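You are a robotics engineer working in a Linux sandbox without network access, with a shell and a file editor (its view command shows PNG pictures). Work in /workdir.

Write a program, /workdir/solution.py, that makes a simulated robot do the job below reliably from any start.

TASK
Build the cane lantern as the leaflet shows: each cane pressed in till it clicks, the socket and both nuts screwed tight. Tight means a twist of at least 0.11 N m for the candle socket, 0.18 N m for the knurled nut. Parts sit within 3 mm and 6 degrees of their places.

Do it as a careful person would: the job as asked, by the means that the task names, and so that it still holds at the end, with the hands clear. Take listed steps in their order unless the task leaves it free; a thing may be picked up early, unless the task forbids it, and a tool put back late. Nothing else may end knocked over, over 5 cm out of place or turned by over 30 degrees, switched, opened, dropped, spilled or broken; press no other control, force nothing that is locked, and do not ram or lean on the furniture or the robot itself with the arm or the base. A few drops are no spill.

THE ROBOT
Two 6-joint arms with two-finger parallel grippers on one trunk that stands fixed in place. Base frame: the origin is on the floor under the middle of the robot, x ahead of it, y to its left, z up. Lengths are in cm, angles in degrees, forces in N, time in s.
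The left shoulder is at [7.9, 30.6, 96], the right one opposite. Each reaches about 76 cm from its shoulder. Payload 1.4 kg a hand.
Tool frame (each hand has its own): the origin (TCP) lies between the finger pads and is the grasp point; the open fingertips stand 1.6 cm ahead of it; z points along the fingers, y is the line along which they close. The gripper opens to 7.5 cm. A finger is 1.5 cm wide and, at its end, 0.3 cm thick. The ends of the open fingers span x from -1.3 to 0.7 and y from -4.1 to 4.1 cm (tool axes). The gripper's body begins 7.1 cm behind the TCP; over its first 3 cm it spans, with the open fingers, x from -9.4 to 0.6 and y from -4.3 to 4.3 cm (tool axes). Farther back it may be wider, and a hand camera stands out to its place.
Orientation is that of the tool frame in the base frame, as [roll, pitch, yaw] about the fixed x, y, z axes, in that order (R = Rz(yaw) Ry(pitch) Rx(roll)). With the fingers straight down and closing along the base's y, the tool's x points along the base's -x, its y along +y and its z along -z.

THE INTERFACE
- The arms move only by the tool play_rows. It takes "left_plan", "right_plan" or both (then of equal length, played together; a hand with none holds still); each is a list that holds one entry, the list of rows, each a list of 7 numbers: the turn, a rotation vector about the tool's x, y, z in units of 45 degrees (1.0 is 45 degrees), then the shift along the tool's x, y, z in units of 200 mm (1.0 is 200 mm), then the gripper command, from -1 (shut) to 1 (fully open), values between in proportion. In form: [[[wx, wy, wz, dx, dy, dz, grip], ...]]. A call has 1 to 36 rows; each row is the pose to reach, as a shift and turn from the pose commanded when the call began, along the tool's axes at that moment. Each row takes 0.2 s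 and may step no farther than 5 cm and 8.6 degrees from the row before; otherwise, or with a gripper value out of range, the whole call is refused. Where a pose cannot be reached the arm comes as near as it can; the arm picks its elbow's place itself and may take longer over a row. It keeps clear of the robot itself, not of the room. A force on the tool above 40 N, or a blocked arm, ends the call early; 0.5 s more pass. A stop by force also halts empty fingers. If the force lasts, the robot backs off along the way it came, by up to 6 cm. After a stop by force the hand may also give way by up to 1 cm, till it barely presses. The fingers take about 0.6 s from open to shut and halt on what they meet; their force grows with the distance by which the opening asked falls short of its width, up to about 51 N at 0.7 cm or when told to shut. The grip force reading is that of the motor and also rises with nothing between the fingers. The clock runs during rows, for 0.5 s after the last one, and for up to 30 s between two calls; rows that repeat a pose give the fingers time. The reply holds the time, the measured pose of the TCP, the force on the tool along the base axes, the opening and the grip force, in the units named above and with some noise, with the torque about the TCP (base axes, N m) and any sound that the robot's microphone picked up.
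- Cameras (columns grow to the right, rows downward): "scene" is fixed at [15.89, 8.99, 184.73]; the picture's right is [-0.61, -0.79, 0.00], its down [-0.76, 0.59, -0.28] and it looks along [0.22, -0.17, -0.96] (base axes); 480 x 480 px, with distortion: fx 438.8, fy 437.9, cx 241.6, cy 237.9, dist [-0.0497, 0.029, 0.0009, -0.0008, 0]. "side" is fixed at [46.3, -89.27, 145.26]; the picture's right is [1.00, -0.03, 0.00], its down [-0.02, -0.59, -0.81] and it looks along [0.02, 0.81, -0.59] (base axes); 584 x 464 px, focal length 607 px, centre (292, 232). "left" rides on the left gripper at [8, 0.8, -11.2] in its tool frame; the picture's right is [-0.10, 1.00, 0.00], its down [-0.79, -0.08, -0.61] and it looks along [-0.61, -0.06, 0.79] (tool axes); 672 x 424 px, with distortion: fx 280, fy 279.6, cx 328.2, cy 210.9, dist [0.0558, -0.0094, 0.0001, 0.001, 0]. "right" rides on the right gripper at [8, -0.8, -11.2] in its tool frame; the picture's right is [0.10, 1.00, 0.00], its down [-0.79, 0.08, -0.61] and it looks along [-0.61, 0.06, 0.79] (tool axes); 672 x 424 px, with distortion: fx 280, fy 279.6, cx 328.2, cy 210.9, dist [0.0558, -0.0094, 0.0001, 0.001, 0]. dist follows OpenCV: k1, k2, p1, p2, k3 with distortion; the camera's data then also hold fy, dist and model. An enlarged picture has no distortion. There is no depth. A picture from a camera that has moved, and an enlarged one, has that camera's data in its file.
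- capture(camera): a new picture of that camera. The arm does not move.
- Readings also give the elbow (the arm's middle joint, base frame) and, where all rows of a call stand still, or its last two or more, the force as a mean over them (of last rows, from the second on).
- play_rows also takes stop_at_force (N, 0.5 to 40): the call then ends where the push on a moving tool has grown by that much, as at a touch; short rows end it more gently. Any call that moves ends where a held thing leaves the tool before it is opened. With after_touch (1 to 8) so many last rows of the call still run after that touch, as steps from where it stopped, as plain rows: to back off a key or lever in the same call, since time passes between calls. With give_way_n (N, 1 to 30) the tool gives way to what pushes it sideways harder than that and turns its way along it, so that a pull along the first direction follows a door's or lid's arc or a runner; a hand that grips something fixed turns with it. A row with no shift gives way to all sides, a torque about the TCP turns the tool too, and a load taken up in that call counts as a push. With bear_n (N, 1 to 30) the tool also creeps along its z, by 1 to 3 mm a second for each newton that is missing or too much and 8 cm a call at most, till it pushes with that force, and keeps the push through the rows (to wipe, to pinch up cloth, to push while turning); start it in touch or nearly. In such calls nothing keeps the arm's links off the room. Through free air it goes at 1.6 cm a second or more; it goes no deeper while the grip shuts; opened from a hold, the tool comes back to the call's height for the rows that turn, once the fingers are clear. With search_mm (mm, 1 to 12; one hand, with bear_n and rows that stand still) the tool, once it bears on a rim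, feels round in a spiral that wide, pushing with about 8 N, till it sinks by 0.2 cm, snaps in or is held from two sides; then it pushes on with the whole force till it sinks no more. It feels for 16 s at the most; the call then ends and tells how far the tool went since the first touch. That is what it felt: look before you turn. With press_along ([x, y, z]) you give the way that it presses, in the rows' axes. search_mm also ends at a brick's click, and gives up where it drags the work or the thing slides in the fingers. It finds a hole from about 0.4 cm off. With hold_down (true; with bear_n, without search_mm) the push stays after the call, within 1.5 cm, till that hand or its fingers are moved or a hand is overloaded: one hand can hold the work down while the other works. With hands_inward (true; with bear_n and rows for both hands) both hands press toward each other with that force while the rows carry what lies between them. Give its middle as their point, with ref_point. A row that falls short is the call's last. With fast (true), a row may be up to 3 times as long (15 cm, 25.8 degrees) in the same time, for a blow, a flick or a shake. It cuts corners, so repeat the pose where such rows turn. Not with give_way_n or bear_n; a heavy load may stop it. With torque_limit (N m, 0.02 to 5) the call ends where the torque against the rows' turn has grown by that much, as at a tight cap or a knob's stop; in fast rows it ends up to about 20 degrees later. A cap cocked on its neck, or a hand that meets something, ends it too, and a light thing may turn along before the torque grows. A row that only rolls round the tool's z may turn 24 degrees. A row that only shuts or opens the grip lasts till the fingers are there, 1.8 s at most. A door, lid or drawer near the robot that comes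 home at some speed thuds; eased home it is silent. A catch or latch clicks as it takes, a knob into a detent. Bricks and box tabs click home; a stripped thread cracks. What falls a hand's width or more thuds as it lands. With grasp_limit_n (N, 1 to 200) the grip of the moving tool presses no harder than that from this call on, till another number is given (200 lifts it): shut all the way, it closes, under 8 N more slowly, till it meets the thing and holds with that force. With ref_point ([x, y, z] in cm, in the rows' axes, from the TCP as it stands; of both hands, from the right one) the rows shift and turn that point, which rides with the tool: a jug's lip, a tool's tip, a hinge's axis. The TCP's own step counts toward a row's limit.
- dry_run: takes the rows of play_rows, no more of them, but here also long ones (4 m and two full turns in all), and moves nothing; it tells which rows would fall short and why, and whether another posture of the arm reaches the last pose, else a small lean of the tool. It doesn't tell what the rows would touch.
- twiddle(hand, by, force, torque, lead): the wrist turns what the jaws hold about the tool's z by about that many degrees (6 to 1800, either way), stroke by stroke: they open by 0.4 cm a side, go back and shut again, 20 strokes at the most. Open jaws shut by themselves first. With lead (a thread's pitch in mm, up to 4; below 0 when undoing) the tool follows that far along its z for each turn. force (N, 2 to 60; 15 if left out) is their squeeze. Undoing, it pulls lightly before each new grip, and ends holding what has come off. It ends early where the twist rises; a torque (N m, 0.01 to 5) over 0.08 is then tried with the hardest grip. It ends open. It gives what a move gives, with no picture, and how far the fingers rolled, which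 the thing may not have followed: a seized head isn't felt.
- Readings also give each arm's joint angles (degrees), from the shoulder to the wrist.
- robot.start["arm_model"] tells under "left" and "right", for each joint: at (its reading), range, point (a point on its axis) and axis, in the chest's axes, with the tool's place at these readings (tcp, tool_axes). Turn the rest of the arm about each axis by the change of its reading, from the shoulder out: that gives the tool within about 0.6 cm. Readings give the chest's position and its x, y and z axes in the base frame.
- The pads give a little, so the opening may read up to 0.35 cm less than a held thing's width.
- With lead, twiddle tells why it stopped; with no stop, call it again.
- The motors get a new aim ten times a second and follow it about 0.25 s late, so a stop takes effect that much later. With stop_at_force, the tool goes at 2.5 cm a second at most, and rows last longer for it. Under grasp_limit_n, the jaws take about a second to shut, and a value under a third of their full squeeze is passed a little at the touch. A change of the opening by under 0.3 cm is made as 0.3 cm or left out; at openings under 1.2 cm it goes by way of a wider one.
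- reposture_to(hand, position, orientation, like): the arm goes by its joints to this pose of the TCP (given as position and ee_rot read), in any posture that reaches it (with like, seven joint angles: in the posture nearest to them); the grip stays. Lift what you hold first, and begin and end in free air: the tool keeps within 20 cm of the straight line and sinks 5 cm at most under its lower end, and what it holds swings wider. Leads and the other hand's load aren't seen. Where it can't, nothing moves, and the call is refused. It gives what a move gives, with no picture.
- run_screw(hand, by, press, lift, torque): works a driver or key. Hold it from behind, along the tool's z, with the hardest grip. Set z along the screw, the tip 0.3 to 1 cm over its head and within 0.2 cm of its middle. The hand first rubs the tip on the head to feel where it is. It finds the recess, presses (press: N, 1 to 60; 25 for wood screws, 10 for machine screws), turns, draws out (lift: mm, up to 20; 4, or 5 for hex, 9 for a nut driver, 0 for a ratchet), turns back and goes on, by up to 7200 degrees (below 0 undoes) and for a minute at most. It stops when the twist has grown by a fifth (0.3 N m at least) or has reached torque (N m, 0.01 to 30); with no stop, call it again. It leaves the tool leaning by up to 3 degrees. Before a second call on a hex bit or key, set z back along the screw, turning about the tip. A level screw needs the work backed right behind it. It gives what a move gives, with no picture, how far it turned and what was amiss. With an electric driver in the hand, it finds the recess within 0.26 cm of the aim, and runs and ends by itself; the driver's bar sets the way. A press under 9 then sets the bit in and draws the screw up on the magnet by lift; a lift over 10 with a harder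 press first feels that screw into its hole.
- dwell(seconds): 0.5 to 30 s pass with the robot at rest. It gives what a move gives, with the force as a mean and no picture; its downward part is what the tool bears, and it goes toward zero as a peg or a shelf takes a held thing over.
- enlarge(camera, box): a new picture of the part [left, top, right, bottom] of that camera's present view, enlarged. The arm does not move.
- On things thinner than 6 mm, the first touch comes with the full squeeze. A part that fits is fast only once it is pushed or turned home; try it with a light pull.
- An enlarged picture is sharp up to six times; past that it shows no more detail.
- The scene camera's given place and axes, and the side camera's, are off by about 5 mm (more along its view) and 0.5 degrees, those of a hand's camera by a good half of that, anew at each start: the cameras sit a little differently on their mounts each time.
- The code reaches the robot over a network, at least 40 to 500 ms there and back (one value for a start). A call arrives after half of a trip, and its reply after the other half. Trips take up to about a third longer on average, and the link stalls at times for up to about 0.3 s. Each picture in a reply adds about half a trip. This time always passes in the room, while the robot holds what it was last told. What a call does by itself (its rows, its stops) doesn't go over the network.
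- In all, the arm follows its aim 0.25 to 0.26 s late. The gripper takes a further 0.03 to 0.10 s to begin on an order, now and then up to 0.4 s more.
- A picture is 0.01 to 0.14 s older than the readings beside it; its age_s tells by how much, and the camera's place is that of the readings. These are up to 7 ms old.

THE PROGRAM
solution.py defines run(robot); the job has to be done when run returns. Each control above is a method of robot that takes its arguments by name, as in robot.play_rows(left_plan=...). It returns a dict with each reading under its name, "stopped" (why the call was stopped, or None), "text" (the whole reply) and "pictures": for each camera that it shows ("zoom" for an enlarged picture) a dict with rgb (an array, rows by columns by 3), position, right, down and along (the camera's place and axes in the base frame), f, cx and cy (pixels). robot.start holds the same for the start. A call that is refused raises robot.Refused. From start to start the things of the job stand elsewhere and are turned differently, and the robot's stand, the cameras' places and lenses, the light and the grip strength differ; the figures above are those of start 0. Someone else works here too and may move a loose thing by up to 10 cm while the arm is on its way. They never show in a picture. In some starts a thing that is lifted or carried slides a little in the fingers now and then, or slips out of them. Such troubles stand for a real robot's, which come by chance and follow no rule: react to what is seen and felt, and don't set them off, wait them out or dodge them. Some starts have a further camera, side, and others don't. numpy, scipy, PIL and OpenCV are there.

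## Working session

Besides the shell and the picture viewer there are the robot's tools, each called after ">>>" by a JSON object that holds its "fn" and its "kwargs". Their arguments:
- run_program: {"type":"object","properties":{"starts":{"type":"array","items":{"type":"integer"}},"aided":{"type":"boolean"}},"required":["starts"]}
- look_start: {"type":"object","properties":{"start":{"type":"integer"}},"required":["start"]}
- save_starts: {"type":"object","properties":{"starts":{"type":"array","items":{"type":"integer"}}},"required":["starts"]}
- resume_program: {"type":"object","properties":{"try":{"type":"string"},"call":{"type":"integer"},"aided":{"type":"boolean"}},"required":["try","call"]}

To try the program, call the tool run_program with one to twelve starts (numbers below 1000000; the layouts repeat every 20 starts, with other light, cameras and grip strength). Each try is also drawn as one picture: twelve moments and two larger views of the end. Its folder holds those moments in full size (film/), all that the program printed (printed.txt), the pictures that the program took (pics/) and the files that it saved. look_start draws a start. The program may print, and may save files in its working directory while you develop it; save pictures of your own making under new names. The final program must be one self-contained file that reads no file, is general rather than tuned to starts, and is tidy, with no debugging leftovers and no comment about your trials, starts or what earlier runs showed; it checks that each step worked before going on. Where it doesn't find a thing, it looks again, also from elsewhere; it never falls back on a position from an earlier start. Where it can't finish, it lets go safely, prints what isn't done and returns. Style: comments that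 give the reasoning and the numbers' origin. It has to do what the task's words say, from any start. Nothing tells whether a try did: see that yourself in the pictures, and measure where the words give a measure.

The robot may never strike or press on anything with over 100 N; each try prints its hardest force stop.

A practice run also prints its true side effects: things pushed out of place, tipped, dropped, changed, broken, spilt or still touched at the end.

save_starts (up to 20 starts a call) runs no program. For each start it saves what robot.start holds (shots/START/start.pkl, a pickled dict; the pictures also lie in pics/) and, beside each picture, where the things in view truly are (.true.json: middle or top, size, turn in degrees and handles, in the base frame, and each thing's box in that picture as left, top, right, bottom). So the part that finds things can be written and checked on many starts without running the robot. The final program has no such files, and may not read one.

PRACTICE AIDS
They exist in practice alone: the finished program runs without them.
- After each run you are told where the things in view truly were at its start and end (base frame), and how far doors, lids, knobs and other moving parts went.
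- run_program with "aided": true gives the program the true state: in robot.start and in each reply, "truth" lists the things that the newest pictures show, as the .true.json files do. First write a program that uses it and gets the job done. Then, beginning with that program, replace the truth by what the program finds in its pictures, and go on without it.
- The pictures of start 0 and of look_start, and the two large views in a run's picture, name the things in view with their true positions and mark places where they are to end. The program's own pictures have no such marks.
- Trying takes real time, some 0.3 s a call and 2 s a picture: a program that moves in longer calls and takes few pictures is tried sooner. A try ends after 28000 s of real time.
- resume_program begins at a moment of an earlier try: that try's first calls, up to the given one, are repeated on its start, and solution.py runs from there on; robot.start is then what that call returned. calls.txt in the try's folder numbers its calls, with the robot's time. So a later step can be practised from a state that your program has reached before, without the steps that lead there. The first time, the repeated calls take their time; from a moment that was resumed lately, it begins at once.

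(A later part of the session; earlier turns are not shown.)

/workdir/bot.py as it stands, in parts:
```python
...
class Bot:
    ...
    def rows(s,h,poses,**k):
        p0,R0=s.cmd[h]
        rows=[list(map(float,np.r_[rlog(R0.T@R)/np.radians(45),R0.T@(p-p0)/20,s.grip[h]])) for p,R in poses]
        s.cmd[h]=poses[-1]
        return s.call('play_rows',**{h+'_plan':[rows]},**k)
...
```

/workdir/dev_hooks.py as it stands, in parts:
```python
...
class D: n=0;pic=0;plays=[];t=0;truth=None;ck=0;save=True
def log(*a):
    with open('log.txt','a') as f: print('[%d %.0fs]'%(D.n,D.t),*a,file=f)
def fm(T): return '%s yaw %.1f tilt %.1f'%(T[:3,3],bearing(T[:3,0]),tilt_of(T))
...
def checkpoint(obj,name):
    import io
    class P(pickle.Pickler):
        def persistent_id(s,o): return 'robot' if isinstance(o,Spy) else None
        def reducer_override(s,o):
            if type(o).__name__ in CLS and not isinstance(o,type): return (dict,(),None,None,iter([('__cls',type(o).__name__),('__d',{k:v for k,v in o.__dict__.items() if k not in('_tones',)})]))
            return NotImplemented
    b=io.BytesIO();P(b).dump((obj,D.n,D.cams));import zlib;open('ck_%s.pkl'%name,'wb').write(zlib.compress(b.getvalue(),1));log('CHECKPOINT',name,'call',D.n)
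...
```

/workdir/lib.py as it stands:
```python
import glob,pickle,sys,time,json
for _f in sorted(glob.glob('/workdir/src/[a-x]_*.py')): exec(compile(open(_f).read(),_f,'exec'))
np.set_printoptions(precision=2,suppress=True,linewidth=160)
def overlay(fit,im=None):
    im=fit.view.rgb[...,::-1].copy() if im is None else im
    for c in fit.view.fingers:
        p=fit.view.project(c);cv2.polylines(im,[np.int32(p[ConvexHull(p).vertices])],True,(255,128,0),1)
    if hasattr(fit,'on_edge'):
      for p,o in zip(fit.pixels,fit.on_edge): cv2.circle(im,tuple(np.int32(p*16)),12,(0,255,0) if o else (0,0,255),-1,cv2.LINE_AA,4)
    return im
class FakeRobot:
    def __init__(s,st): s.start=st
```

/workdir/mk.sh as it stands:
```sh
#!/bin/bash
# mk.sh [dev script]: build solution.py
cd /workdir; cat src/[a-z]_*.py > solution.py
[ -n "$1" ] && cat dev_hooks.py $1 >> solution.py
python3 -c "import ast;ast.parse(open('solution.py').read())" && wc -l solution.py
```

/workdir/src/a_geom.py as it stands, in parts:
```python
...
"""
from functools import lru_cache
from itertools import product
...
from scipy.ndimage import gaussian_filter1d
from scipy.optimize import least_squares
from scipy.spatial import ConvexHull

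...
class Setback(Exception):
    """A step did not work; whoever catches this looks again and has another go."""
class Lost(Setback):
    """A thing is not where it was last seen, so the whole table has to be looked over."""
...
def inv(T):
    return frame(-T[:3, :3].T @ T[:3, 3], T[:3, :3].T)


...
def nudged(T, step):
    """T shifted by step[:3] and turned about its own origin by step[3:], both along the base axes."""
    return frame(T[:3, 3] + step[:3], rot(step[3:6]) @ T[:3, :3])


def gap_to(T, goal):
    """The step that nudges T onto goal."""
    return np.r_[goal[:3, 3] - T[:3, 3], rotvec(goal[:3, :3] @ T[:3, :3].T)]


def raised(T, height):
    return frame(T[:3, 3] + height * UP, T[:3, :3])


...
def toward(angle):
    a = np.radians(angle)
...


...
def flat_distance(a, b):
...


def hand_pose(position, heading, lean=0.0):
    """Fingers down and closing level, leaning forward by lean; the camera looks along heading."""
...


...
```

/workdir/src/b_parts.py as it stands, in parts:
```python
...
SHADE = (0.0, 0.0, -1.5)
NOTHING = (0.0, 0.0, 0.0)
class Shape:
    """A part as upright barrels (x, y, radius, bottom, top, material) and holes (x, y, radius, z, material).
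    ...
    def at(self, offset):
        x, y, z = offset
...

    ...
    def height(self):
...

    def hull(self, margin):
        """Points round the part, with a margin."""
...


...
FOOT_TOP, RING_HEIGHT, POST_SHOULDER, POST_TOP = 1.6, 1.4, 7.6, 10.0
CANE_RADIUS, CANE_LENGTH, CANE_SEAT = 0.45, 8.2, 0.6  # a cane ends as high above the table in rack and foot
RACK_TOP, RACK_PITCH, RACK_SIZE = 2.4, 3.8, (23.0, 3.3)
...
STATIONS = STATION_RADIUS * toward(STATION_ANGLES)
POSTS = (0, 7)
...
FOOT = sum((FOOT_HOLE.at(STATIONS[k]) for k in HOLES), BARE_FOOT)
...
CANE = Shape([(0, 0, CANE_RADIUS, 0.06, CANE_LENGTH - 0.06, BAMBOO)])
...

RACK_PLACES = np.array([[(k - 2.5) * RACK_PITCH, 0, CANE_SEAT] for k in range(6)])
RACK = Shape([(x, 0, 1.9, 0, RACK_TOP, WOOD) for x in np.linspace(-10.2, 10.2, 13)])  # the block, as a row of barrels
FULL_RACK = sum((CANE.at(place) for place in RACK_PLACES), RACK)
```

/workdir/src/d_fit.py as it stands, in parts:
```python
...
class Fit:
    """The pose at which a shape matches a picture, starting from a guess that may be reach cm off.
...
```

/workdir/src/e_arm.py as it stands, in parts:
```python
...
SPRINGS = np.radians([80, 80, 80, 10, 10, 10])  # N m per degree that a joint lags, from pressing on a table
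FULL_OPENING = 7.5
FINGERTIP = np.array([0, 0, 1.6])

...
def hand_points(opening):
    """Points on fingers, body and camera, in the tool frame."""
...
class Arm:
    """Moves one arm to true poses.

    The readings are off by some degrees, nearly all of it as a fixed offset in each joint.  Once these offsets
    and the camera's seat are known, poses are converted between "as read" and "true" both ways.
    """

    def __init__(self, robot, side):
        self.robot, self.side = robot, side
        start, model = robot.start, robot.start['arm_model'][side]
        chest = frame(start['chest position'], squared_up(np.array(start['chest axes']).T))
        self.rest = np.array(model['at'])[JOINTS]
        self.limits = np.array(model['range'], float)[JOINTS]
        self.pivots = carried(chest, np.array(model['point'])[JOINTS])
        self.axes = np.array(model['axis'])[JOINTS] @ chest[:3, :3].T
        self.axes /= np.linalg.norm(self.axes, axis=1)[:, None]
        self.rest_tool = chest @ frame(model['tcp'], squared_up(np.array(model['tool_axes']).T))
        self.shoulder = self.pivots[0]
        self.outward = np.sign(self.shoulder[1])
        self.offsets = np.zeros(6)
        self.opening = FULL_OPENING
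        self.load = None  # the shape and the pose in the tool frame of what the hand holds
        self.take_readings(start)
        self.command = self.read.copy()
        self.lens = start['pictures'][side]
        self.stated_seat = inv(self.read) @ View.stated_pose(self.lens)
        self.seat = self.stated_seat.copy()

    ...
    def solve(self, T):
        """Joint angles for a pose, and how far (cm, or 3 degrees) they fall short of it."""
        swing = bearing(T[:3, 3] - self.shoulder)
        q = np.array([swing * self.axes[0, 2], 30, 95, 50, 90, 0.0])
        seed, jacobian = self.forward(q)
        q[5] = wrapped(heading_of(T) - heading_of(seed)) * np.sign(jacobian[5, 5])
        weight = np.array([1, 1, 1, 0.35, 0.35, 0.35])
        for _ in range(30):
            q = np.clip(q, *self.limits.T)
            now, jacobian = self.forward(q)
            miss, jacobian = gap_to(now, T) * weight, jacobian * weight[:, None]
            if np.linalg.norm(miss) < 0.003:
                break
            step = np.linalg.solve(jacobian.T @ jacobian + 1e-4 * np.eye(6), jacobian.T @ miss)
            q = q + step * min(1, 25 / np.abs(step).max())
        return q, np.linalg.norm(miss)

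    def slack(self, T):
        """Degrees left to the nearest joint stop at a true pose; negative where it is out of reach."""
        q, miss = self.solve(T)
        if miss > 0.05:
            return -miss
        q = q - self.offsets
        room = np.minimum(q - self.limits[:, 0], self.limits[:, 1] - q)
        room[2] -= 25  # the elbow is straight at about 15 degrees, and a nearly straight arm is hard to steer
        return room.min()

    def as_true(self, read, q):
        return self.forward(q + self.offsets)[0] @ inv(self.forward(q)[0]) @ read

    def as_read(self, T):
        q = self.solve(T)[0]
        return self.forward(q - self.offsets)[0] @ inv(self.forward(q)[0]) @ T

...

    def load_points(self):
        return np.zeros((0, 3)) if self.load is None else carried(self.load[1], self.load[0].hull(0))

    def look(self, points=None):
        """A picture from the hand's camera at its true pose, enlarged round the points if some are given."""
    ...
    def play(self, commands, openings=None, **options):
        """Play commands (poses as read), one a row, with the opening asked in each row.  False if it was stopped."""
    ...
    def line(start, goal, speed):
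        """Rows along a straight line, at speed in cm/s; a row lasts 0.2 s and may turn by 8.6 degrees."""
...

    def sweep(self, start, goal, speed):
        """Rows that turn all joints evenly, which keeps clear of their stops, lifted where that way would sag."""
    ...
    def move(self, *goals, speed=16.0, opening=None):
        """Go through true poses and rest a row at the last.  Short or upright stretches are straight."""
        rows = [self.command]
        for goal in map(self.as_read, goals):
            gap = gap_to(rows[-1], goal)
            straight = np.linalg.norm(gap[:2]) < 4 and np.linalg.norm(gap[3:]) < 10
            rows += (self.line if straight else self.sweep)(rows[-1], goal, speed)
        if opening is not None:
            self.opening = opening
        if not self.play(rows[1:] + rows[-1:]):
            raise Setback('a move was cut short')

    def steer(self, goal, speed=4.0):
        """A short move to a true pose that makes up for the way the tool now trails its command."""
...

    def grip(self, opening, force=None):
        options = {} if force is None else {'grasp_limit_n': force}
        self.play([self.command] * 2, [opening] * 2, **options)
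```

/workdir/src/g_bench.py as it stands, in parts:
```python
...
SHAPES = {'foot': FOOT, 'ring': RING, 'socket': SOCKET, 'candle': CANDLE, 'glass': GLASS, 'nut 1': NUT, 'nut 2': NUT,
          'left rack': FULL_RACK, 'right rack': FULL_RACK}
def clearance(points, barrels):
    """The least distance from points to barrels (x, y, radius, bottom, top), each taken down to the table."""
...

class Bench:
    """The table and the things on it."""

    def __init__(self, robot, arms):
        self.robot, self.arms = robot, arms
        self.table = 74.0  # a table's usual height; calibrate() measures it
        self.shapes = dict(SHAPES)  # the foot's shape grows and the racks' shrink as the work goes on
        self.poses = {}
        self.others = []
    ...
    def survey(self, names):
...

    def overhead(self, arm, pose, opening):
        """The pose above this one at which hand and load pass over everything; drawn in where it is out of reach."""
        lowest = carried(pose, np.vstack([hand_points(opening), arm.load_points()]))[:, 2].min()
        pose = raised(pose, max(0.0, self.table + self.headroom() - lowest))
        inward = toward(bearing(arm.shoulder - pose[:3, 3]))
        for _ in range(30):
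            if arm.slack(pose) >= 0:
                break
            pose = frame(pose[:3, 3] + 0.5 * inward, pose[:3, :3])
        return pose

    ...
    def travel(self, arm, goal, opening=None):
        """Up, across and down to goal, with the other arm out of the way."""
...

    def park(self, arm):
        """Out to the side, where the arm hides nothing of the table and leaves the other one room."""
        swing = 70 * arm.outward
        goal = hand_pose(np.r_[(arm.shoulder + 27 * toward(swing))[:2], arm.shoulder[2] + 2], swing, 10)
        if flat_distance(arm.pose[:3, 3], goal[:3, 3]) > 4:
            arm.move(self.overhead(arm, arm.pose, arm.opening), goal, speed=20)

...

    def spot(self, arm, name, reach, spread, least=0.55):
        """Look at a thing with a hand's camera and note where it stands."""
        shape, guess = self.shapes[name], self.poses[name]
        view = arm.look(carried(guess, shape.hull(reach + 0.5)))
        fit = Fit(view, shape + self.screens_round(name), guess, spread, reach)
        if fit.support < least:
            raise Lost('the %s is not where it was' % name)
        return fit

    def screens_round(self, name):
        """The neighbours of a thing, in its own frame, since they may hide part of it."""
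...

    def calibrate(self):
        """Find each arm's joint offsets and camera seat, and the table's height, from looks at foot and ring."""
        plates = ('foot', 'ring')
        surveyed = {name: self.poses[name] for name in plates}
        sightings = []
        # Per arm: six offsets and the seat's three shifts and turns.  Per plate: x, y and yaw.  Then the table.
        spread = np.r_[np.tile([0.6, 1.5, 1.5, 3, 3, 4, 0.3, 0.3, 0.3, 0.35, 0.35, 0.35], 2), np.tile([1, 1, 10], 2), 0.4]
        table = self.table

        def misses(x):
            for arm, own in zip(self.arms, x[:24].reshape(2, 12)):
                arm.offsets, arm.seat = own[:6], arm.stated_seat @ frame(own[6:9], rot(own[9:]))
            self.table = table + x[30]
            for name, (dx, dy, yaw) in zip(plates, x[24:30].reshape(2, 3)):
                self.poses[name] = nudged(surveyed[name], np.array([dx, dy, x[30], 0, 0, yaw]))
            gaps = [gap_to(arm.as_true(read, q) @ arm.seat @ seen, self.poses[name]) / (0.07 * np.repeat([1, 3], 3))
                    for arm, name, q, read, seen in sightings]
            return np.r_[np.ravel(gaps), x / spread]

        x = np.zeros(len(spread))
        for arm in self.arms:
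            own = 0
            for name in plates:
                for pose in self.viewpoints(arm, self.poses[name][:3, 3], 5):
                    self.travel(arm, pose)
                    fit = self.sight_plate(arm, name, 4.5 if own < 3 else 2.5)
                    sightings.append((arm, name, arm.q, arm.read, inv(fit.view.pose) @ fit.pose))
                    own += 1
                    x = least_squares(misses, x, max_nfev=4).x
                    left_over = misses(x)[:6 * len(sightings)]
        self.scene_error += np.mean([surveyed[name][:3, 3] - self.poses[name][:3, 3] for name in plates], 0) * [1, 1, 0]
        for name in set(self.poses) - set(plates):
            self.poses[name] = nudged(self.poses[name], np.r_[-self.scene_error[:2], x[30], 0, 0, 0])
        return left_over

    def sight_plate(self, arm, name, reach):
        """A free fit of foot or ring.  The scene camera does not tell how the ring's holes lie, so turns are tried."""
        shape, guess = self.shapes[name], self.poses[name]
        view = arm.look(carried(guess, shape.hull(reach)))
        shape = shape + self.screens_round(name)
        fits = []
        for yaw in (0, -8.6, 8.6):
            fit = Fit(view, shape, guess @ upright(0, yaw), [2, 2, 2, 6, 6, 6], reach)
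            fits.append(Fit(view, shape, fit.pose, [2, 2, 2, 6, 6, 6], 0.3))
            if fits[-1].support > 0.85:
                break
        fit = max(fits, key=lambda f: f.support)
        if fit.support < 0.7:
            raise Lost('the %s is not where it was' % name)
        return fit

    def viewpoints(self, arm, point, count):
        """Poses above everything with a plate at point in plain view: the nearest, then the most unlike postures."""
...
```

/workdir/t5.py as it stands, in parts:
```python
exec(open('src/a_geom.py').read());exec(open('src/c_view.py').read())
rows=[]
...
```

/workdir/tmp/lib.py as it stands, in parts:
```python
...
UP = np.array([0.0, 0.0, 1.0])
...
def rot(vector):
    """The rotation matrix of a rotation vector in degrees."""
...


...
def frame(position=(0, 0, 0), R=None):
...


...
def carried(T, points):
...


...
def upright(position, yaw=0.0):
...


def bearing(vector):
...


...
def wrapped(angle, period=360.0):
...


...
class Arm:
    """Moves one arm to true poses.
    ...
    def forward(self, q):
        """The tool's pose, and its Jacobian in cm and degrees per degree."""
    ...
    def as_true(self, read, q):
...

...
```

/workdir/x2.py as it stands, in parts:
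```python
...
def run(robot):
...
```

```bash
cd /workdir && cat > t12.py <<'E'
from lib import *
for run in('011_start0','011_start2'):
  out,st=pickle.load(open(f'runs/{run}/cal.pkl','rb'));T={t['name']:t for t in st['truth']}
  P0={n:upright([*T['lantern '+n]['centre'][:2],74],T['lantern '+n]['yaw']) for n in('foot','ring')}
  for h in('right','left'):
    a=Arm(FakeRobot(st),h);obs=[o for o in out if o[0]==h]
    def joints(q):
        T_,J=a.forward(q);com=carried(T_,[-4.4,0,-12]);Jc=J[:3]+np.radians(np.cross(J[3:].T,com-T_[:3,3])).T
        return np.degrees(Jc[2])/100
    G=np.array([joints(o[2]) for o in obs]);S=np.array([np.sign(np.round(o[6][3][-1]-o[6][3][0],2)) for o in obs]);Q=np.radians(np.array([o[2] for o in obs])-[20,30,90,50,90,0])
    F={'grav':G*5,'back':S,'gsign':np.tanh(G/.005),'sin':np.sin(Q),'cos':np.cos(Q)-1,'sin2':np.sin(2*Q)/2,'cos2':(np.cos(2*Q)-1)/2,'lag':np.array([o[2]-o[6][3][-1] for o in obs])}
    for mode in(['sin','cos'],['sin','cos','back'],['sin','cos','back','grav'],['sin','cos','back','gsign','grav']):
      m=len(mode)
      def res(x):
        seat=a.stated_seat@frame(x[6:9],rot(x[9:12]));r=[]
        for k,(_,n,q,read,CP,sup,pl,r0) in enumerate(obs):
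            a.offsets=x[:6]+sum(x[20+6*i:26+6*i]*F[f][k] for i,f in enumerate(mode))
            W=a.as_true(read,q)@seat@CP;j=12+4*(n=='ring')
            g=np.r_[P0[n][:3,3]+x[j:j+3]-W[:3,3],np.degrees(np.cross(W[:3,2],UP))[:2],wrapped(bearing(P0[n][:,0])-bearing(W[:,0])-x[j+3],360/14)]
            r.append(g/[.07,.07,.07,.2,.2,.2])
        return np.r_[np.ravel(r),x[:12]/[1,1.5,1.5,3,3,4,.3,.3,.3,.35,.35,.35],x[12:20]/np.tile([.05,.05,.03,.4],2),x[20:]/1.5]
      r=least_squares(res,np.zeros(20+6*m),loss='soft_l1',max_nfev=10);e=r.fun[:6*len(obs)].reshape(-1,6)*[.07,.07,.07,.2,.2,.2]
      print(run[4:],h,mode,'cost %.0f'%r.cost,'rms',np.sqrt((e**2).mean(0)),'max %.2f'%abs(e[:,:3]).max())
      if m==4: print(r.x[:12],'\n',r.x[20:].reshape(-1,6))
E
python3 t12.py
```

```text
start0 right ['sin', 'cos'] cost 174 rms [0.1  0.14 0.18 0.24 0.31 0.29] max 0.38
start0 right ['sin', 'cos', 'back'] cost 249 rms [0.09 0.16 0.22 0.3  0.25 0.86] max 0.40
start0 right ['sin', 'cos', 'back', 'grav'] cost 85 rms [0.04 0.14 0.07 0.2  0.22 0.11] max 0.31
[-0.49 -0.47  0.14 -0.56 -0.47  2.65  0.76 -0.1  -0.49 -0.4  -1.41  1.53] 
 [[ 0.15  0.58 -0.15 -0.41 -0.55  0.21]
 [ 0.18 -0.01 -0.05  0.19  0.01 -0.14]
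 [-0.09 -0.02  0.01 -0.01 -0.   -0.06]
 [ 0.    0.15 -0.35 -0.16 -0.12  0.  ]]
start0 right ['sin', 'cos', 'back', 'gsign', 'grav'] cost 77 rms [0.03 0.09 0.06 0.23 0.21 0.16] max 0.24
start0 left ['sin', 'cos'] cost 102 rms [0.1  0.1  0.09 0.16 0.35 0.17] max 0.26
start0 left ['sin', 'cos', 'back'] cost 80 rms [0.08 0.08 0.09 0.17 0.31 0.13] max 0.24
start0 left ['sin', 'cos', 'back', 'grav'] cost 89 rms [0.07 0.08 0.08 0.19 0.26 0.14] max 0.20
[-0.1  -0.72  0.01 -2.65 -0.11 -0.93  0.18 -0.76 -0.05 -0.45  0.06  0.53] 
 [[ 0.73  0.82 -0.62 -0.89 -1.24  0.14]
 [-0.38 -0.24 -0.74  0.23  0.44  0.06]
 [-0.08  0.    0.06  0.05  0.06  0.06]
 [-0.    0.31 -0.71 -0.37 -0.28 -0.  ]]
start0 left ['sin', 'cos', 'back', 'gsign', 'grav'] cost 157 rms [0.1  0.15 0.09 0.23 0.85 0.12] max 0.47
start2 right ['sin', 'cos'] cost 87 rms [0.06 0.06 0.05 0.19 0.16 0.16] max 0.14
start2 right ['sin', 'cos', 'back'] cost 75 rms [0.05 0.03 0.04 0.17 0.17 0.15] max 0.10
start2 right ['sin', 'cos', 'back', 'grav'] cost 103 rms [0.05 0.04 0.05 0.21 0.17 0.16] max 0.10
[ 0.02 -0.47 -0.1  -1.94 -1.85 -0.97  0.11 -0.32  0.2  -0.33  0.41 -0.54] 
 [[ 0.64  0.6  -0.41 -0.9  -1.17  0.23]
 [-0.01 -0.08 -0.27  0.14  0.16 -0.15]
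 [-0.12 -0.02  0.01  0.01 -0.07 -0.06]
 [-0.    0.18 -0.2  -0.13 -0.27  0.  ]]
start2 right ['sin', 'cos', 'back', 'gsign', 'grav'] cost 111 rms [0.05 0.06 0.04 0.26 0.22 0.15] max 0.18
start2 left ['sin', 'cos'] cost 66 rms [0.08 0.08 0.07 0.26 0.18 0.12] max 0.20
start2 left ['sin', 'cos', 'back'] cost 56 rms [0.08 0.05 0.06 0.25 0.19 0.1 ] max 0.20
start2 left ['sin', 'cos', 'back', 'grav'] cost 43 rms [0.04 0.05 0.05 0.25 0.13 0.08] max 0.13
[-0.15 -0.29  0.   -0.17  0.51  0.22 -0.08  0.17  0.13 -0.24  0.04  0.06] 
 [[-0.14  0.23  0.22  0.47 -0.21  0.04]
 [-0.51  0.46 -0.02 -0.06  0.02 -0.1 ]
 [-0.09 -0.03 -0.01 -0.04  0.01 -0.  ]
 [-0.   -0.19 -0.57 -0.94  0.06 -0.  ]]
start2 left ['sin', 'cos', 'back', 'gsign', 'grav'] cost 41 rms [0.04 0.05 0.05 0.25 0.13 0.08] max 0.13
```

```bash
cd /workdir && python3 - <<'E'
s=open('src/e_arm.py').read()
s=s.replace('''    The readings are off by some degrees, nearly all of it as a fixed offset in each joint.  Once these offsets
    and the camera's seat are known, poses are converted between "as read" and "true" both ways.''','''    The readings are off by some degrees: each joint has an offset that changes slowly with its angle and load.
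    Once the offsets and the camera's seat are known, poses are converted between "as read" and "true" both ways.''')
s=s.replace("        self.offsets = np.zeros(6)\n","        self.offset_terms = np.zeros((4, 6))\n")
s=s.replace("        q = q - self.offsets\n","        q = q - self.offsets(q)\n")
s=s.replace('''    def as_true(self, read, q):
        return self.forward(q + self.offsets)[0] @ inv(self.forward(q)[0]) @ read
''','''    def offset_basis(self, q):
        """What a joint's offset may follow: nothing, its angle (twice), and the lever that gravity has on it."""
        angle = np.radians(q - MID_POSTURE)
        return np.array([np.ones(6), np.sin(angle), np.cos(angle) - 1, 3 * self.forward(q)[1][2]])

    def offsets(self, q):
        return np.sum(self.offset_terms * self.offset_basis(q), 0)

    def as_true(self, read, q):
        return self.forward(q + self.offsets(q))[0] @ inv(self.forward(q)[0]) @ read
''')
s=s.replace("return self.forward(q - self.offsets)[0] @","return self.forward(q - self.offsets(q - self.offsets(q)))[0] @")
s=s.replace("q = np.array([swing * self.axes[0, 2], 30, 95, 50, 90, 0.0])","q = np.r_[swing * self.axes[0, 2], MID_POSTURE[1:]]")
s=s.replace("FULL_OPENING = 7.5\n","MID_POSTURE = np.array([20.0, 35, 85, 55, 90, 0])  # the joint angles over the middle of the table\nFULL_OPENING = 7.5\n")
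s=s.replace("and rest a row at the last.","and let the arm come to rest.").replace("rows[1:] + rows[-1:]):","rows[1:] + rows[-1:] * (2 + int(speed / 6))):")
open('src/e_arm.py','w').write(s)
s=open('src/g_bench.py').read()
i=s.index("    def calibrate(self)");j=s.index("    def sight_plate")
s=s[:i]+'''    def calibrate(self):
        """Have both arms look at foot and ring from many sides, which tells their errors and the table's height."""
        surveyed = {name: self.poses[name] for name in ('foot', 'ring')}
        calibration = Calibration(self.arms, surveyed, self.table)
        for arm in self.arms:
            for name in sorted(surveyed, key=lambda name: flat_distance(surveyed[name][:3, 3], arm.shoulder)):
                for pose in self.viewpoints(arm, self.poses[name][:3, 3], 7):
                    self.travel(arm, pose)
                    fit = self.sight_plate(arm, name, 4.5 if calibration.count(arm) < 4 else 2.5)
                    calibration.add(arm, name, inv(fit.view.pose) @ fit.pose)
                    self.poses.update(calibration.plates)
        self.table = self.poses['foot'][2, 3]
        error = np.mean([surveyed[name][:3, 3] - self.poses[name][:3, 3] for name in surveyed], 0)
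        self.scene_error += error * [1, 1, 0]
        for name in set(self.poses) - set(surveyed):
            self.poses[name] = nudged(self.poses[name], np.r_[-error, 0, 0, 0])
        return calibration

'''+s[j:]
s=s.replace('''class Bench:''','''class Calibration:
    """Least squares over sightings of level plates, for the arms' offsets and camera seats and the plates' poses."""

    # How large each unknown may be.  Per arm: four terms for each joint's offset (the robot's description gives
    # 2 to 6 degrees in all), then the seat's shifts and turns.  Per plate: x, y and yaw.  Last, the table.
    ARM_SPREAD = np.r_[[0.6, 1.2, 1.2, 2.5, 2, 3.5], [0.7] * 6, [0.5] * 6, [0.4] * 6, [0.3] * 3, [0.35] * 3]
    SPREAD = np.r_[ARM_SPREAD, ARM_SPREAD, [1, 1, 10] * 2, 0.3]

    def __init__(self, arms, plates, table):
        self.arms, self.surveyed, self.plates = arms, plates, dict(plates)
        self.sightings = []
        self.x = np.zeros(len(self.SPREAD))

    def count(self, arm):
        return sum(sighting[0] is arm for sighting in self.sightings)

    def add(self, arm, name, seen):
        self.sightings.append((arm, name, arm.q, arm.read, seen))
        for _ in range(4):
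            normal, pull = np.diag(self.SPREAD ** -2), -self.x / self.SPREAD ** 2
            for sighting in self.sightings:
                miss, slopes = self.linearised(*sighting)
                weighted = slopes.T / np.sqrt(1 + miss @ miss / 20)  # a stray sighting counts for less
                normal, pull = normal + weighted @ slopes, pull + weighted @ miss
            self.x += np.linalg.solve(normal, pull)
            for each, own in zip(self.arms, self.x[:60].reshape(2, 30)):
                each.offset_terms = own[:24].reshape(4, 6).copy()
                each.seat = each.stated_seat @ frame(own[24:27], rot(own[27:]))
            for plate, (x, y, yaw) in zip(self.surveyed, self.x[60:66].reshape(2, 3)):
                self.plates[plate] = nudged(self.surveyed[plate], np.array([x, y, self.x[66], 0, 0, yaw]))

    def linearised(self, arm, name, q, read, seen):
        """A sighting's miss and its slopes, in units of its noise: 0.2 degrees, and what that makes at its range."""
        tool = arm.as_true(read, q)
        camera = tool @ arm.seat
        plate = camera @ seen

        def at_plate(twists, origin):
            return np.vstack([twists[:3] + np.radians(np.cross(twists[3:].T, plate[:3, 3] - origin)).T, twists[3:]])

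        joints = at_plate(arm.forward(q + arm.offsets(q))[1], tool[:3, 3])
        slopes = np.zeros((6, len(self.x)))
        own, its = 30 * self.arms.index(arm), 60 + 3 * list(self.surveyed).index(name)
        slopes[:, own:own + 24] = np.tile(joints, 4) * arm.offset_basis(q).ravel()
        slopes[:, own + 24:own + 30] = at_plate(np.kron(np.eye(2), camera[:3, :3]), camera[:3, 3])
        slopes[[0, 1, 5, 2], [its, its + 1, its + 2, 66]] = -1
        noise = np.repeat([np.radians(0.2) * np.linalg.norm(seen[:3, 3]), 0.2], 3)
        return gap_to(plate, self.plates[name]) / noise, slopes / noise[:, None]


class Bench:''').replace("plates, table):","plates):").replace("surveyed, self.table)","surveyed)")
open('src/g_bench.py','w').write(s)
s=open('src/a_geom.py').read().replace("from scipy.optimize import least_squares\n","");open('src/a_geom.py','w').write(s)
E
sed -i "s/^CLS=.*/CLS=('Bench','Arm','Shape','View','TopView','Builder','Grasp','Hold','Calibration','Hands')/" dev_hooks.py
cat > t13.py <<'E'
from lib import *
for run in('011_start0','011_start2'):
  out,st=pickle.load(open(f'runs/{run}/cal.pkl','rb'));T={t['name']:t for t in st['truth']}
  P0={n:upright([*T['lantern '+n]['centre'][:2],74],T['lantern '+n]['yaw']) for n in('foot','ring')}
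  arms=[Arm(FakeRobot(st),h) for h in('right','left')];A={a.side:a for a in arms}
  c=Calibration(arms,{n:nudged(P0[n],np.r_[.5,-.6,0,0,0,1]) for n in P0});obs=[];t0=time.time()
  for i,(h,n,q,read,CP,*_) in enumerate(out):
    a=A[h];a.q,a.read=q,read;d=bearing((read@a.seat@CP)[:,0])-bearing(P0[n][:,0]);per=180 if n=='foot' else 360/14
    CP=CP@upright(0,-np.round(d/per)*per);obs.append((a,n,q,read,CP))
    if i%2==0:c.add(a,n,CP)
  print(time.time()-t0,c.x[60:])
  for a in arms:
    for par in(0,1):
      e=np.array([gap_to(a.as_true(o[3],o[2])@a.seat@o[4],c.plates[o[1]]) for o in obs[par::2] if o[0] is a]);print(a.side,['fit','test'][par],np.sqrt((e**2).mean(0)),abs(e).max(0))
    print(c.x[:60].reshape(2,30)[arms.index(a),24:])
E
python3 t13.py
```

```text
0.9361004829406738 [ 0.31  0.05 -1.61  0.59  0.13 -1.59 -0.03]
right fit [0.05 0.08 0.07 0.23 0.14 0.11] [0.1  0.16 0.12 0.4  0.24 0.29]
right test [0.15 0.09 0.13 0.28 0.16 0.17] [0.34 0.15 0.2  0.49 0.3  0.31]
[ 0.17  0.06 -0.52 -0.34 -0.15 -0.11]
left fit [0.08 0.09 0.07 0.11 0.11 0.19] [0.14 0.19 0.14 0.23 0.23 0.31]
left test [0.11 0.17 0.11 0.1  0.34 0.28] [0.27 0.37 0.15 0.19 0.78 0.5 ]
[ 0.06 -0.46 -0.34 -0.09  0.33  0.24]
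1.1705002784729004 [-0.07  1.84  0.11 -0.51  1.39  0.1   0.29]
right fit [0.05 0.06 0.08 0.1  0.11 0.16] [0.09 0.16 0.13 0.25 0.23 0.25]
right test [0.09 0.07 0.08 0.21 0.13 0.16] [0.21 0.14 0.14 0.41 0.23 0.3 ]
[ 0.16  0.06 -0.04 -0.15  0.16  0.04]
left fit [0.07 0.06 0.07 0.19 0.1  0.09] [0.13 0.12 0.12 0.36 0.21 0.26]
left test [0.05 0.14 0.07 0.23 0.06 0.16] [0.09 0.26 0.14 0.38 0.12 0.37]
[-0.03  0.19  0.11 -0.19 -0.03 -0.01]
```

```bash
cd /workdir && python3 - <<'E'
s=open('src/b_parts.py').read()
i=s.index("RACK_PLACES")
s=s[:i]+'''RACK_PLACES = np.array([[(k - 2.5) * RACK_PITCH, 0, CANE_SEAT] for k in range(6)])


def rack_with(places):
    """A rack with canes in these of its six places; its block is a row of screens."""
    block = Shape(screens=[(x, 0, 1.8, 0, RACK_TOP, NOTHING) for x in np.linspace(-10.2, 10.2, 13)])
    empty = Shape(holes=[(0, 0, 0.48, RACK_TOP - CANE_SEAT, SHADE)])
    return sum(((CANE if k in places else empty).at(place) for k, place in enumerate(RACK_PLACES)), block)


FULL_RACK = rack_with(range(6))

# How a round part is taken: the height of the fingertips on it, its width there, the opening that clears it and
# the squeeze (N).  Wax and glass are held lightly.
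Grasp = namedtuple('Grasp', 'tip width opening force')
GRASPS = {'post': Grasp(5.4, 1.3, 3.2, 200), 'cane': Grasp(6.5, 0.9, 2.4, 200), 'socket': Grasp(1.3, 2.8, 4.6, 30),
          'candle': Grasp(2.2, 2.2, 4.0, 15), 'glass': Grasp(5.4, 5.6, 7.5, 15), 'nut': Grasp(0.2, 2.6, 4.4, 30),
          'ring': Grasp(0.2, 3.2, 5.0, 200)}
'''
open('src/b_parts.py','w').write(s)
s=open('src/a_geom.py').read().replace("from functools","from collections import namedtuple\nfrom functools");open('src/a_geom.py','w').write(s)
s=open('src/g_bench.py').read()
i=s.index("    def overhead(");j=s.index("    def park(self")
s=s[:i]+'''    def overhead(self, arm, pose, room=None):
        """The pose above this one at which hand and load are room above the table; drawn in if that is out of reach."""
        lowest = carried(pose, arm.bulk())[:, 2].min()
        pose = raised(pose, max(0.0, self.table + (room or self.headroom()) - lowest))
        inward = toward(bearing(arm.shoulder - pose[:3, 3]))
        drawn_in = (frame(pose[:3, 3] + by * inward, pose[:3, :3]) for by in np.arange(0, 12, 0.5))
        return next((T for T in drawn_in if arm.slack(T) >= 0), pose)

    def headroom(self):
        return self.barrels()[:, 4].max(initial=self.table + POST_TOP) - self.table + 1.5

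    def way_over(self, arm, goal):
        """Where to cross over.  An empty hand passes above everything; a load goes low, so as not to fall far."""
        barrels = self.barrels()
        for room in np.r_[np.arange(1.5, self.headroom(), 1.5) if arm.load else [], self.headroom()]:
            way = [self.overhead(arm, T, room) for T in (arm.pose, goal)]
            if all(clearance(carried(T, arm.bulk()), barrels) > 1.3 for T in way + arm.sweep(*way, 10)):
                break
        return way

    def travel(self, arm, goal, opening=None):
        """Up, across and down to goal, with the other arm out of the way."""
        for other in self.arms:
            if other is not arm:
                self.park(other)
        way = self.way_over(arm, goal)
        arm.move(*way, speed=12 if arm.load else 18, opening=opening)
        if goal[2, 3] < way[-1][2, 3]:
            arm.move(goal, speed=10)

'''+s[j:]
s=s.replace("self.overhead(arm, arm.pose, arm.opening), goal","self.overhead(arm, arm.pose), goal")
s=s.replace("def spot(self, arm, name, reach, spread, least=0.55):","def spot(self, arm, name, reach, spread, least=0.55, view=None):")
s=s.replace("        view = arm.look(carried(guess, shape.hull(reach + 0.5)))\n        fit = Fit(view, shape + self.screens_round(name), guess, spread, reach)",
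"        view = view or arm.look(carried(guess, shape.hull(reach + 0.5)))\n        fit = Fit(view, shape + self.screens_round(name), guess, spread, reach)")
open('src/g_bench.py','w').write(s)
s=open('src/e_arm.py').read()
s=s.replace('''    def load_points(self):
        return np.zeros((0, 3)) if self.load is None else carried(self.load[1], self.load[0].hull(0))
''','''    def bulk(self):
        """Points on the hand and on what it holds, in the tool frame."""
        points = hand_points(round(max(self.opening, self.width), 1))
        return points if self.load is None else np.vstack([points, carried(self.held, self.load.hull(0))])
''').replace("        self.load = None  # the shape and the pose in the tool frame of what the hand holds\n","        self.load, self.held = None, None  # the shape of what the hand holds, and its pose in the tool frame\n")
open('src/e_arm.py','w').write(s)
E
cat > src/h_hands.py <<'E'

# ---------------------------------------------------------------- taking and putting

LEANS = (0, 10, 20, 30, 38, 45, 52, 60)
ON_TABLE = [1.5, 1.5, 0.12, 0.3, 0.3, 3]  # how a thing on the table may differ from where it was noted


def levelled(T):
    return upright(T[:3, 3], bearing(T[:3, 0]))


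class Hands:
    """The motions that all steps are made of."""

    def __init__(self, bench):
        self.bench, self.arms = bench, bench.arms

    def approach(self, arm, name, hand, opening, rise):
        """Hover over a thing, look at it and come down with open fingers to the planned pose, moved along with it."""
        bench = self.bench
        planned = bench.poses[name]
        bench.travel(arm, raised(hand, rise), opening)
        bench.poses[name] = levelled(bench.spot(arm, name, 2.0, ON_TABLE).pose)
        if flat_distance(planned[:3, 3], bench.poses[name][:3, 3]) > 1.5:
            raise Setback('the %s has shifted, so its grasp is planned anew' % name)
        hand = bench.poses[name] @ inv(planned) @ hand
        arm.move(raised(hand, rise), raised(hand, 0.3), speed=8)
        arm.settle(hand, 0.1)

    def close_on(self, arm, shape, pose, grasp, pinch=(0, 0, 0)):
        """Shut the fingers on a part at pose.  They draw the point pinch of it into their middle plane."""
        arm.grip(0, grasp.force)
        if not grasp.width - 0.5 < arm.width < grasp.width + 0.3:
            arm.grip(grasp.opening)
            raise Lost('the fingers closed to %.1f cm instead of %.1f' % (arm.width, grasp.width))
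        arm.load, arm.held = shape, inv(arm.pose) @ pose
        arm.held[1, 3] -= carried(arm.held, pinch + grasp.tip * UP)[1]

    def look_in_hand(self, arm, spread, reach=0.6, view=None):
        """Measure how the load sits in the fingers.  spread is about the fingertips, in the tool's axes."""
        guess = arm.pose @ arm.held
        view = view or arm.look(carried(guess, arm.load.hull(reach + 0.3)))
        fit = Fit(view, arm.load, guess, spread, reach, about=arm.pose @ frame(FINGERTIP))
        if fit.support > 0.45:
            arm.held = inv(arm.pose) @ fit.pose
        return fit

    def holding_at(self, arm, hand, place):
        """The hand pose nearest to hand that has its round load stand upright at place."""
        load = hand @ arm.held
        righted = rot(np.degrees(np.cross(load[:3, 2], UP))) @ load[:3, :3]
        return frame(place, righted) @ inv(arm.held)

    def let_go(self, arm, opening):
        arm.grip(opening)
        arm.load = None
        arm.move(self.bench.overhead(arm, arm.pose), speed=10)

    def set_down(self, arm, hand, opening):
        """Lower the load onto the table, where it is to stand with the hand at this pose."""
        self.bench.travel(arm, raised(hand, 1.0))
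        arm.settle(raised(hand, 0.5), 0.15)
        arm.sink(1.0)
        pose = levelled(arm.pose @ arm.held)
        self.let_go(arm, opening)
        return frame([*pose[:2, 3], self.bench.table], pose[:3, :3])

E
python3 - <<'E'
s=open('/workdir/src/e_arm.py').read()
s=s.replace("    def grip(self",'''    def settle(self, goal, tolerance):
        for _ in range(4):
            if np.linalg.norm(gap_to(self.pose, goal)[:3]) < tolerance:
                return
            self.steer(goal)

    def sink(self, depth, speed=3.0):
        """Command the tool down by depth and return how far it went."""
        before, target = self.read[2, 3], raised(self.command, -depth)
        self.play(self.line(self.command, target, speed) + [target])
        return before - self.read[2, 3]

    def grip(self''')
open('/workdir/src/e_arm.py','w').write(s)
E
cat > x3.py <<'E'
def setup(robot):
    arms=[Arm(robot,s) for s in('right','left')];b=Bench(robot,arms)
    b.survey(list(SHAPES));c=b.calibrate()
    for a in arms:
        e=np.array([gap_to(a.as_true(o[3],o[2])@a.seat@o[4],c.plates[o[1]]) for o in c.sightings if o[0] is a]);log(a.side,len(e),np.sqrt((e**2).mean(0)),abs(e).max(0))
    log(c.x,{k:v[:3,3] for k,v in b.poses.items()})
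    return Hands(b)
@dev_run
def run(robot):
    D.save=False;h=setup(robot);D.save=True;checkpoint(h,'cal');b=h.bench;a=h.arms[0];g=GRASPS['post']
    F=b.poses['foot'];k=min(POSTS,key=lambda k:carried(F,STATIONS[k])[1])
    tip=carried(F,STATIONS[k]+g.tip*UP)
    hand=hand_pose(tip,15,15)@frame(-FINGERTIP)
    h.approach(a,'foot',hand,g.opening,7);log('gap',gap_to(a.pose,hand))
    h.close_on(a,FOOT,b.poses.pop('foot'),g,STATIONS[k]);log('width',a.width,fm(a.pose@a.held))
    a.move(raised(a.pose,6),speed=5);f=h.look_in_hand(a,[.3,.3,.3,4,6,3],1.5);log('lifted',fm(f.pose),a.force,a.reply['right_moment'],a.lag)
    goal=upright([42.0,-9,b.table],100 if k==7 or 1 else 0)
    goal=min((goal,goal@upright(0,180)),key=lambda T:abs(wrapped(bearing(T[:,0])-bearing(F[:,0]))))
    goal[:2,3]=44,-10
    b.poses['foot']=h.set_down(a,goal@inv(a.held),g.opening)
    b.poses['foot']=levelled(b.spot(a,'foot',2,ON_TABLE).pose);log(fm(b.poses['foot']));checkpoint(h,'moved')
    R=np.random.RandomState(0);base=hand_pose([42,-8,88],30,15);a.move(base)
    for i in range(30):
        step=R.randn(3)*[.1,.1,.1];r0=a.read.copy();t=nudged(a.command,np.r_[step,0,0,0]);a.play([t,t]);r1=a.read.copy();a.play([t]*3)
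        log('step',step,gap_to(r0,r1)[:3],gap_to(r1,a.read)[:3],a.solve(a.read)[0]-a.solve(a.command)[0])
E
./mk.sh x3.py
```

```text
1192 solution.py
```

>>> {"fn": "run_program", "kwargs": {"starts": [0]}}

```text
start 0: the program ran to its end; ended at 237 s after 147 calls; force stops 0; side effects: none; picture: runs/012_start0/film.png
truly, at the start (base frame, cm): lantern foot middle [51.2, -14.7, 79.0], turned 93.0 degrees; short candle middle [34.9, -6.6, 75.9], turned 107.0 degrees; lantern glass middle [35.3, -20.3, 77.8], turned 59.0 degrees; lantern ring middle [50.6, 6.3, 74.7], turned -74.0 degrees; candle socket middle [61.5, -27.8, 75.5], turned -55.0 degrees; lantern cane middle [39.5, 23.0, 78.7], turned -90.0 degrees; lantern cane middle [43.3, 23.0, 78.7], turned -90.0 degrees; lantern cane middle [47.1, 23.0, 78.7], turned -90.0 degrees; lantern cane middle [50.9, 23.0, 78.7], turned -90.0 degrees; lantern cane middle [54.7, 23.0, 78.7], turned -90.0 degrees; lantern cane middle [58.5, 23.0, 78.7], turned -90.0 degrees; lantern cane middle [39.5, -39.0, 78.7], turned -90.0 degrees; lantern cane middle [43.3, -39.0, 78.7], turned -90.0 degrees; lantern cane middle [47.1, -39.0, 78.7], turned -90.0 degrees; lantern cane middle [50.9, -39.0, 78.7], turned -90.0 degrees; lantern cane middle [54.7, -39.0, 78.7], turned -90.0 degrees
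truly, at the end (base frame, cm): lantern foot middle [43.1, -9.7, 79.0], turned 99.0 degrees; short candle middle [34.5, -6.4, 75.9], turned 107.0 degrees; lantern glass middle [35.3, -20.3, 77.8], turned 59.0 degrees; lantern ring middle [50.6, 6.3, 74.7], turned -74.0 degrees; candle socket middle [61.5, -27.8, 75.5], turned -55.0 degrees; lantern cane middle [39.5, 23.0, 78.7], turned -90.0 degrees; lantern cane middle [43.3, 23.0, 78.7], turned -90.0 degrees; lantern cane middle [47.1, 23.0, 78.7], turned -90.0 degrees; lantern cane middle [50.9, 23.0, 78.7], turned -90.0 degrees; lantern cane middle [54.7, 23.0, 78.7], turned -90.0 degrees; lantern cane middle [58.5, 23.0, 78.7], turned -90.0 degrees; lantern cane middle [39.5, -39.0, 78.7], turned -90.0 degrees; lantern cane middle [43.3, -39.0, 78.7], turned -90.0 degrees; lantern cane middle [47.1, -39.0, 78.7], turned -90.0 degrees; lantern cane middle [50.9, -39.0, 78.7], turned -90.0 degrees; lantern cane middle [54.7, -39.0, 78.7], turned -90.0 degrees
```

```bash
cd /workdir && sed -n '/^\[[0-9]* [0-9]*s\] right 14/,$p' runs/012_start0/log.txt | cut -c1-190
```

```text
[66 126s] right 14 [0.04 0.06 0.09 0.23 0.14 0.08] [0.11 0.11 0.17 0.37 0.19 0.12]
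[66 126s] left 13 [0.1  0.1  0.09 0.09 0.13 0.16] [0.25 0.23 0.13 0.15 0.22 0.33]
[66 126s] [-1.4  -0.54 -0.47 -0.85 -0.46  5.01 -0.27  0.09 -0.01 -0.15  0.09  0.05  0.12 -0.05  0.04  0.14 -0.07  0.02  0.   -0.26 -0.28 -0.12 -0.04  0.01  0.26  0.12 -0.53 -0.21 -0.13 -0.13
 -3.4  -0.07 -1.43  0.34  0.2  -0.55 -0.36 -0.19  0.14 -0.1  -0.25 -0.41  0.22  0.3   0.1   0.   -0.09 -0.23 -0.12 -0.27 -0.01  0.09 -0.37 -0.39 -0.17  0.26  0.17  0.58 -1.03 -1.78  1.06 -1.
  0.05] {'left rack': array([49.82, 22.49, 74.05]), 'right rack': array([ 49.82, -39.26,  74.05]), 'foot': array([ 51.96, -15.37,  74.05]), 'ring': array([51.72,  5.74, 74.05]), 'socket': ar
[66 126s] CHECKPOINT cal call 66
[69 139s]    fit f0069_55.jpg r7.8 sup 0.99 n 510 step [-0.07  0.07 -0.15 -0.03  0.24 -0.05]
[74 146s] gap [ 0.13  0.09  0.25  0.02 -0.14 -0.12]
[75 148s] width 1.32 [ 51.88 -15.37  73.89] yaw 92.2 tilt 0.0
[77 150s]    fit f0077_56.jpg r7.8 sup 0.92 n 443 step [-0.06 -0.17 -0.02  0.2  -0.34 -0.15]
[77 150s] lifted [ 50.91 -16.14  77.9 ] yaw 92.1 tilt 2.7 [ 1.73  0.15 -6.34] [-0.24, -0.01, -0.05] -1.9076390188710093
[86 163s]    fit f0086_57.jpg r7.8 sup 0.98 n 486 step [-0.1  -0.04 -0.   -0.05  0.07 -1.36]
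[86 163s] [ 44.   -10.11  74.05] yaw 98.6 tilt 0.0
[86 163s] CHECKPOINT moved call 86
[89 168s] step [0.18 0.04 0.1 ] [0.12 0.03 0.04] [ 0.01 -0.02  0.02] [ 0.06 -0.07 -0.24  0.02 -0.23  0.08]
[91 170s] step [ 0.22  0.19 -0.1 ] [ 0.22  0.15 -0.12] [0. 0. 0.] [ 0.02 -0.11 -0.13 -0.06 -0.24  0.04]
[93 173s] step [ 0.1  -0.02 -0.01] [0.09 0.01 0.02] [0.01 0.   0.  ] [ 0.04 -0.09 -0.24  0.03 -0.21  0.16]
[95 175s] step [0.04 0.01 0.15] [0.04 0.08 0.12] [0. 0. 0.] [ 0.12  0.01 -0.32  0.02 -0.22  0.14]
[97 177s] step [0.08 0.01 0.04] [ 0.02 -0.05  0.01] [0.01 0.   0.  ] [ 0.08 -0.14 -0.02 -0.14 -0.2   0.2 ]
[99 180s] step [ 0.03  0.15 -0.02] [0.1  0.08 0.04] [0. 0. 0.] [-0.05 -0.13 -0.17  0.01 -0.23  0.08]
[101 182s] step [ 0.03 -0.09 -0.26] [ 0.03 -0.03 -0.03] [-0.01  0.   -0.01] [ 0.02 -0.2  -0.57  0.47 -0.22  0.15]
[103 184s] step [ 0.07  0.09 -0.07] [-0.03  0.04 -0.18] [0. 0. 0.] [ 0.05 -0.19 -0.34  0.44 -0.2   0.17]
[105 187s] step [ 0.23 -0.15  0.  ] [ 0.05 -0.09 -0.02] [ 0.   -0.01  0.  ] [ 0.23 -0.36 -0.02  0.39 -0.13  0.44]
[107 189s] step [-0.02  0.15  0.15] [0.1  0.12 0.05] [0.   0.01 0.  ] [ 0.11 -0.21 -0.03  0.14 -0.18  0.23]
[109 192s] step [ 0.02  0.04 -0.09] [0.   0.01 0.  ] [ 0.    0.   -0.01] [ 0.09 -0.31 -0.04  0.27 -0.19  0.21]
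[111 194s] step [-0.2  -0.03  0.02] [-0.05  0.02 -0.04] [0. 0. 0.] [ 0.05  0.06 -0.51  0.36 -0.2   0.17]
[113 196s] step [ 0.12  0.12 -0.04] [ 0.01 -0.01 -0.01] [0. 0. 0.] [-0.02 -0.32  0.04  0.19 -0.22  0.1 ]
[115 199s] step [-0.03 -0.1  -0.14] [ 0.03  0.02 -0.02] [0. 0. 0.] [ 0.08 -0.22 -0.41  0.44 -0.2   0.2 ]
[117 201s] step [-0.17  0.2  -0.05] [-0.13  0.05 -0.14] [0. 0. 0.] [-0.11 -0.18 -0.27  0.36 -0.24  0.01]
[119 203s] step [-0.04 -0.13  0.08] [-0.04 -0.05 -0.04] [ 0.    0.   -0.01] [-0.03  0.08 -0.4   0.32 -0.21  0.09]
[121 206s] step [-0.16 -0.02 -0.09] [-0.13 -0.06 -0.17] [0. 0. 0.] [-0.13  0.33 -0.61  0.5  -0.32 -0.01]
[123 208s] step [ 0.04 -0.05 -0.12] [ 0.05  0.   -0.07] [0. 0. 0.] [-0.04  0.29 -0.65  0.47 -0.19  0.17]
[125 210s] step [-0.    0.04  0.01] [-0.01  0.    0.  ] [ 0.    0.   -0.01] [-0.09  0.23 -0.53  0.4  -0.2   0.13]
[127 213s] step [ 0.03 -0.06 -0.04] [-0.02 -0.08 -0.09] [ 0.    0.   -0.01] [-0.07  0.25 -0.41  0.37 -0.18  0.15]
[129 215s] step [-0.07 -0.04 -0.08] [-0.07  0.   -0.16] [ 0.    0.   -0.02] [-0.02  0.43 -0.48  0.35 -0.17  0.19]
[131 218s] step [-0.17  0.02 -0.04] [-0.23 -0.08 -0.17] [0. 0. 0.] [-0.12  0.47 -0.25  0.29 -0.28  0.09]
[133 220s] step [-0.16  0.05 -0.09] [-0.13  0.06 -0.05] [-0.01  0.    0.  ] [-0.09  0.32 -0.08  0.07 -0.23 -0.07]
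[135 222s] step [0.01 0.07 0.01] [0.   0.01 0.  ] [0. 0. 0.] [-0.16  0.24  0.07 -0.01 -0.25 -0.14]
[137 225s] step [ 0.11 -0.12  0.04] [ 0.02 -0.02  0.01] [0. 0. 0.] [ 0.03  0.21  0.19 -0.09 -0.18  0.14]
[139 227s] step [-0.07 -0.09 -0.06] [ 0.04 -0.05 -0.05] [0. 0. 0.] [-0.01  0.36 -0.06 -0.09 -0.2   0.1 ]
[141 229s] step [-0.03  0.01 -0.12] [ 0.01  0.   -0.04] [0. 0. 0.] [-0.05  0.38 -0.28  0.1  -0.2   0.07]
[143 232s] step [ 0.09  0.05 -0.15] [ 0.02  0.05 -0.02] [0. 0. 0.] [ 0.04  0.08 -0.1   0.12 -0.09  0.16]
[145 234s] step [0.15 0.19 0.12] [0.15 0.11 0.2 ] [0.   0.01 0.  ] [-0.04 -0.33  0.37 -0.24 -0.13  0.08]
[147 236s] step [-0.02 -0.11  0.11] [ 0.01 -0.02  0.04] [0.01 0.   0.  ] [ 0.03 -0.11  0.18 -0.27 -0.11  0.15]
```

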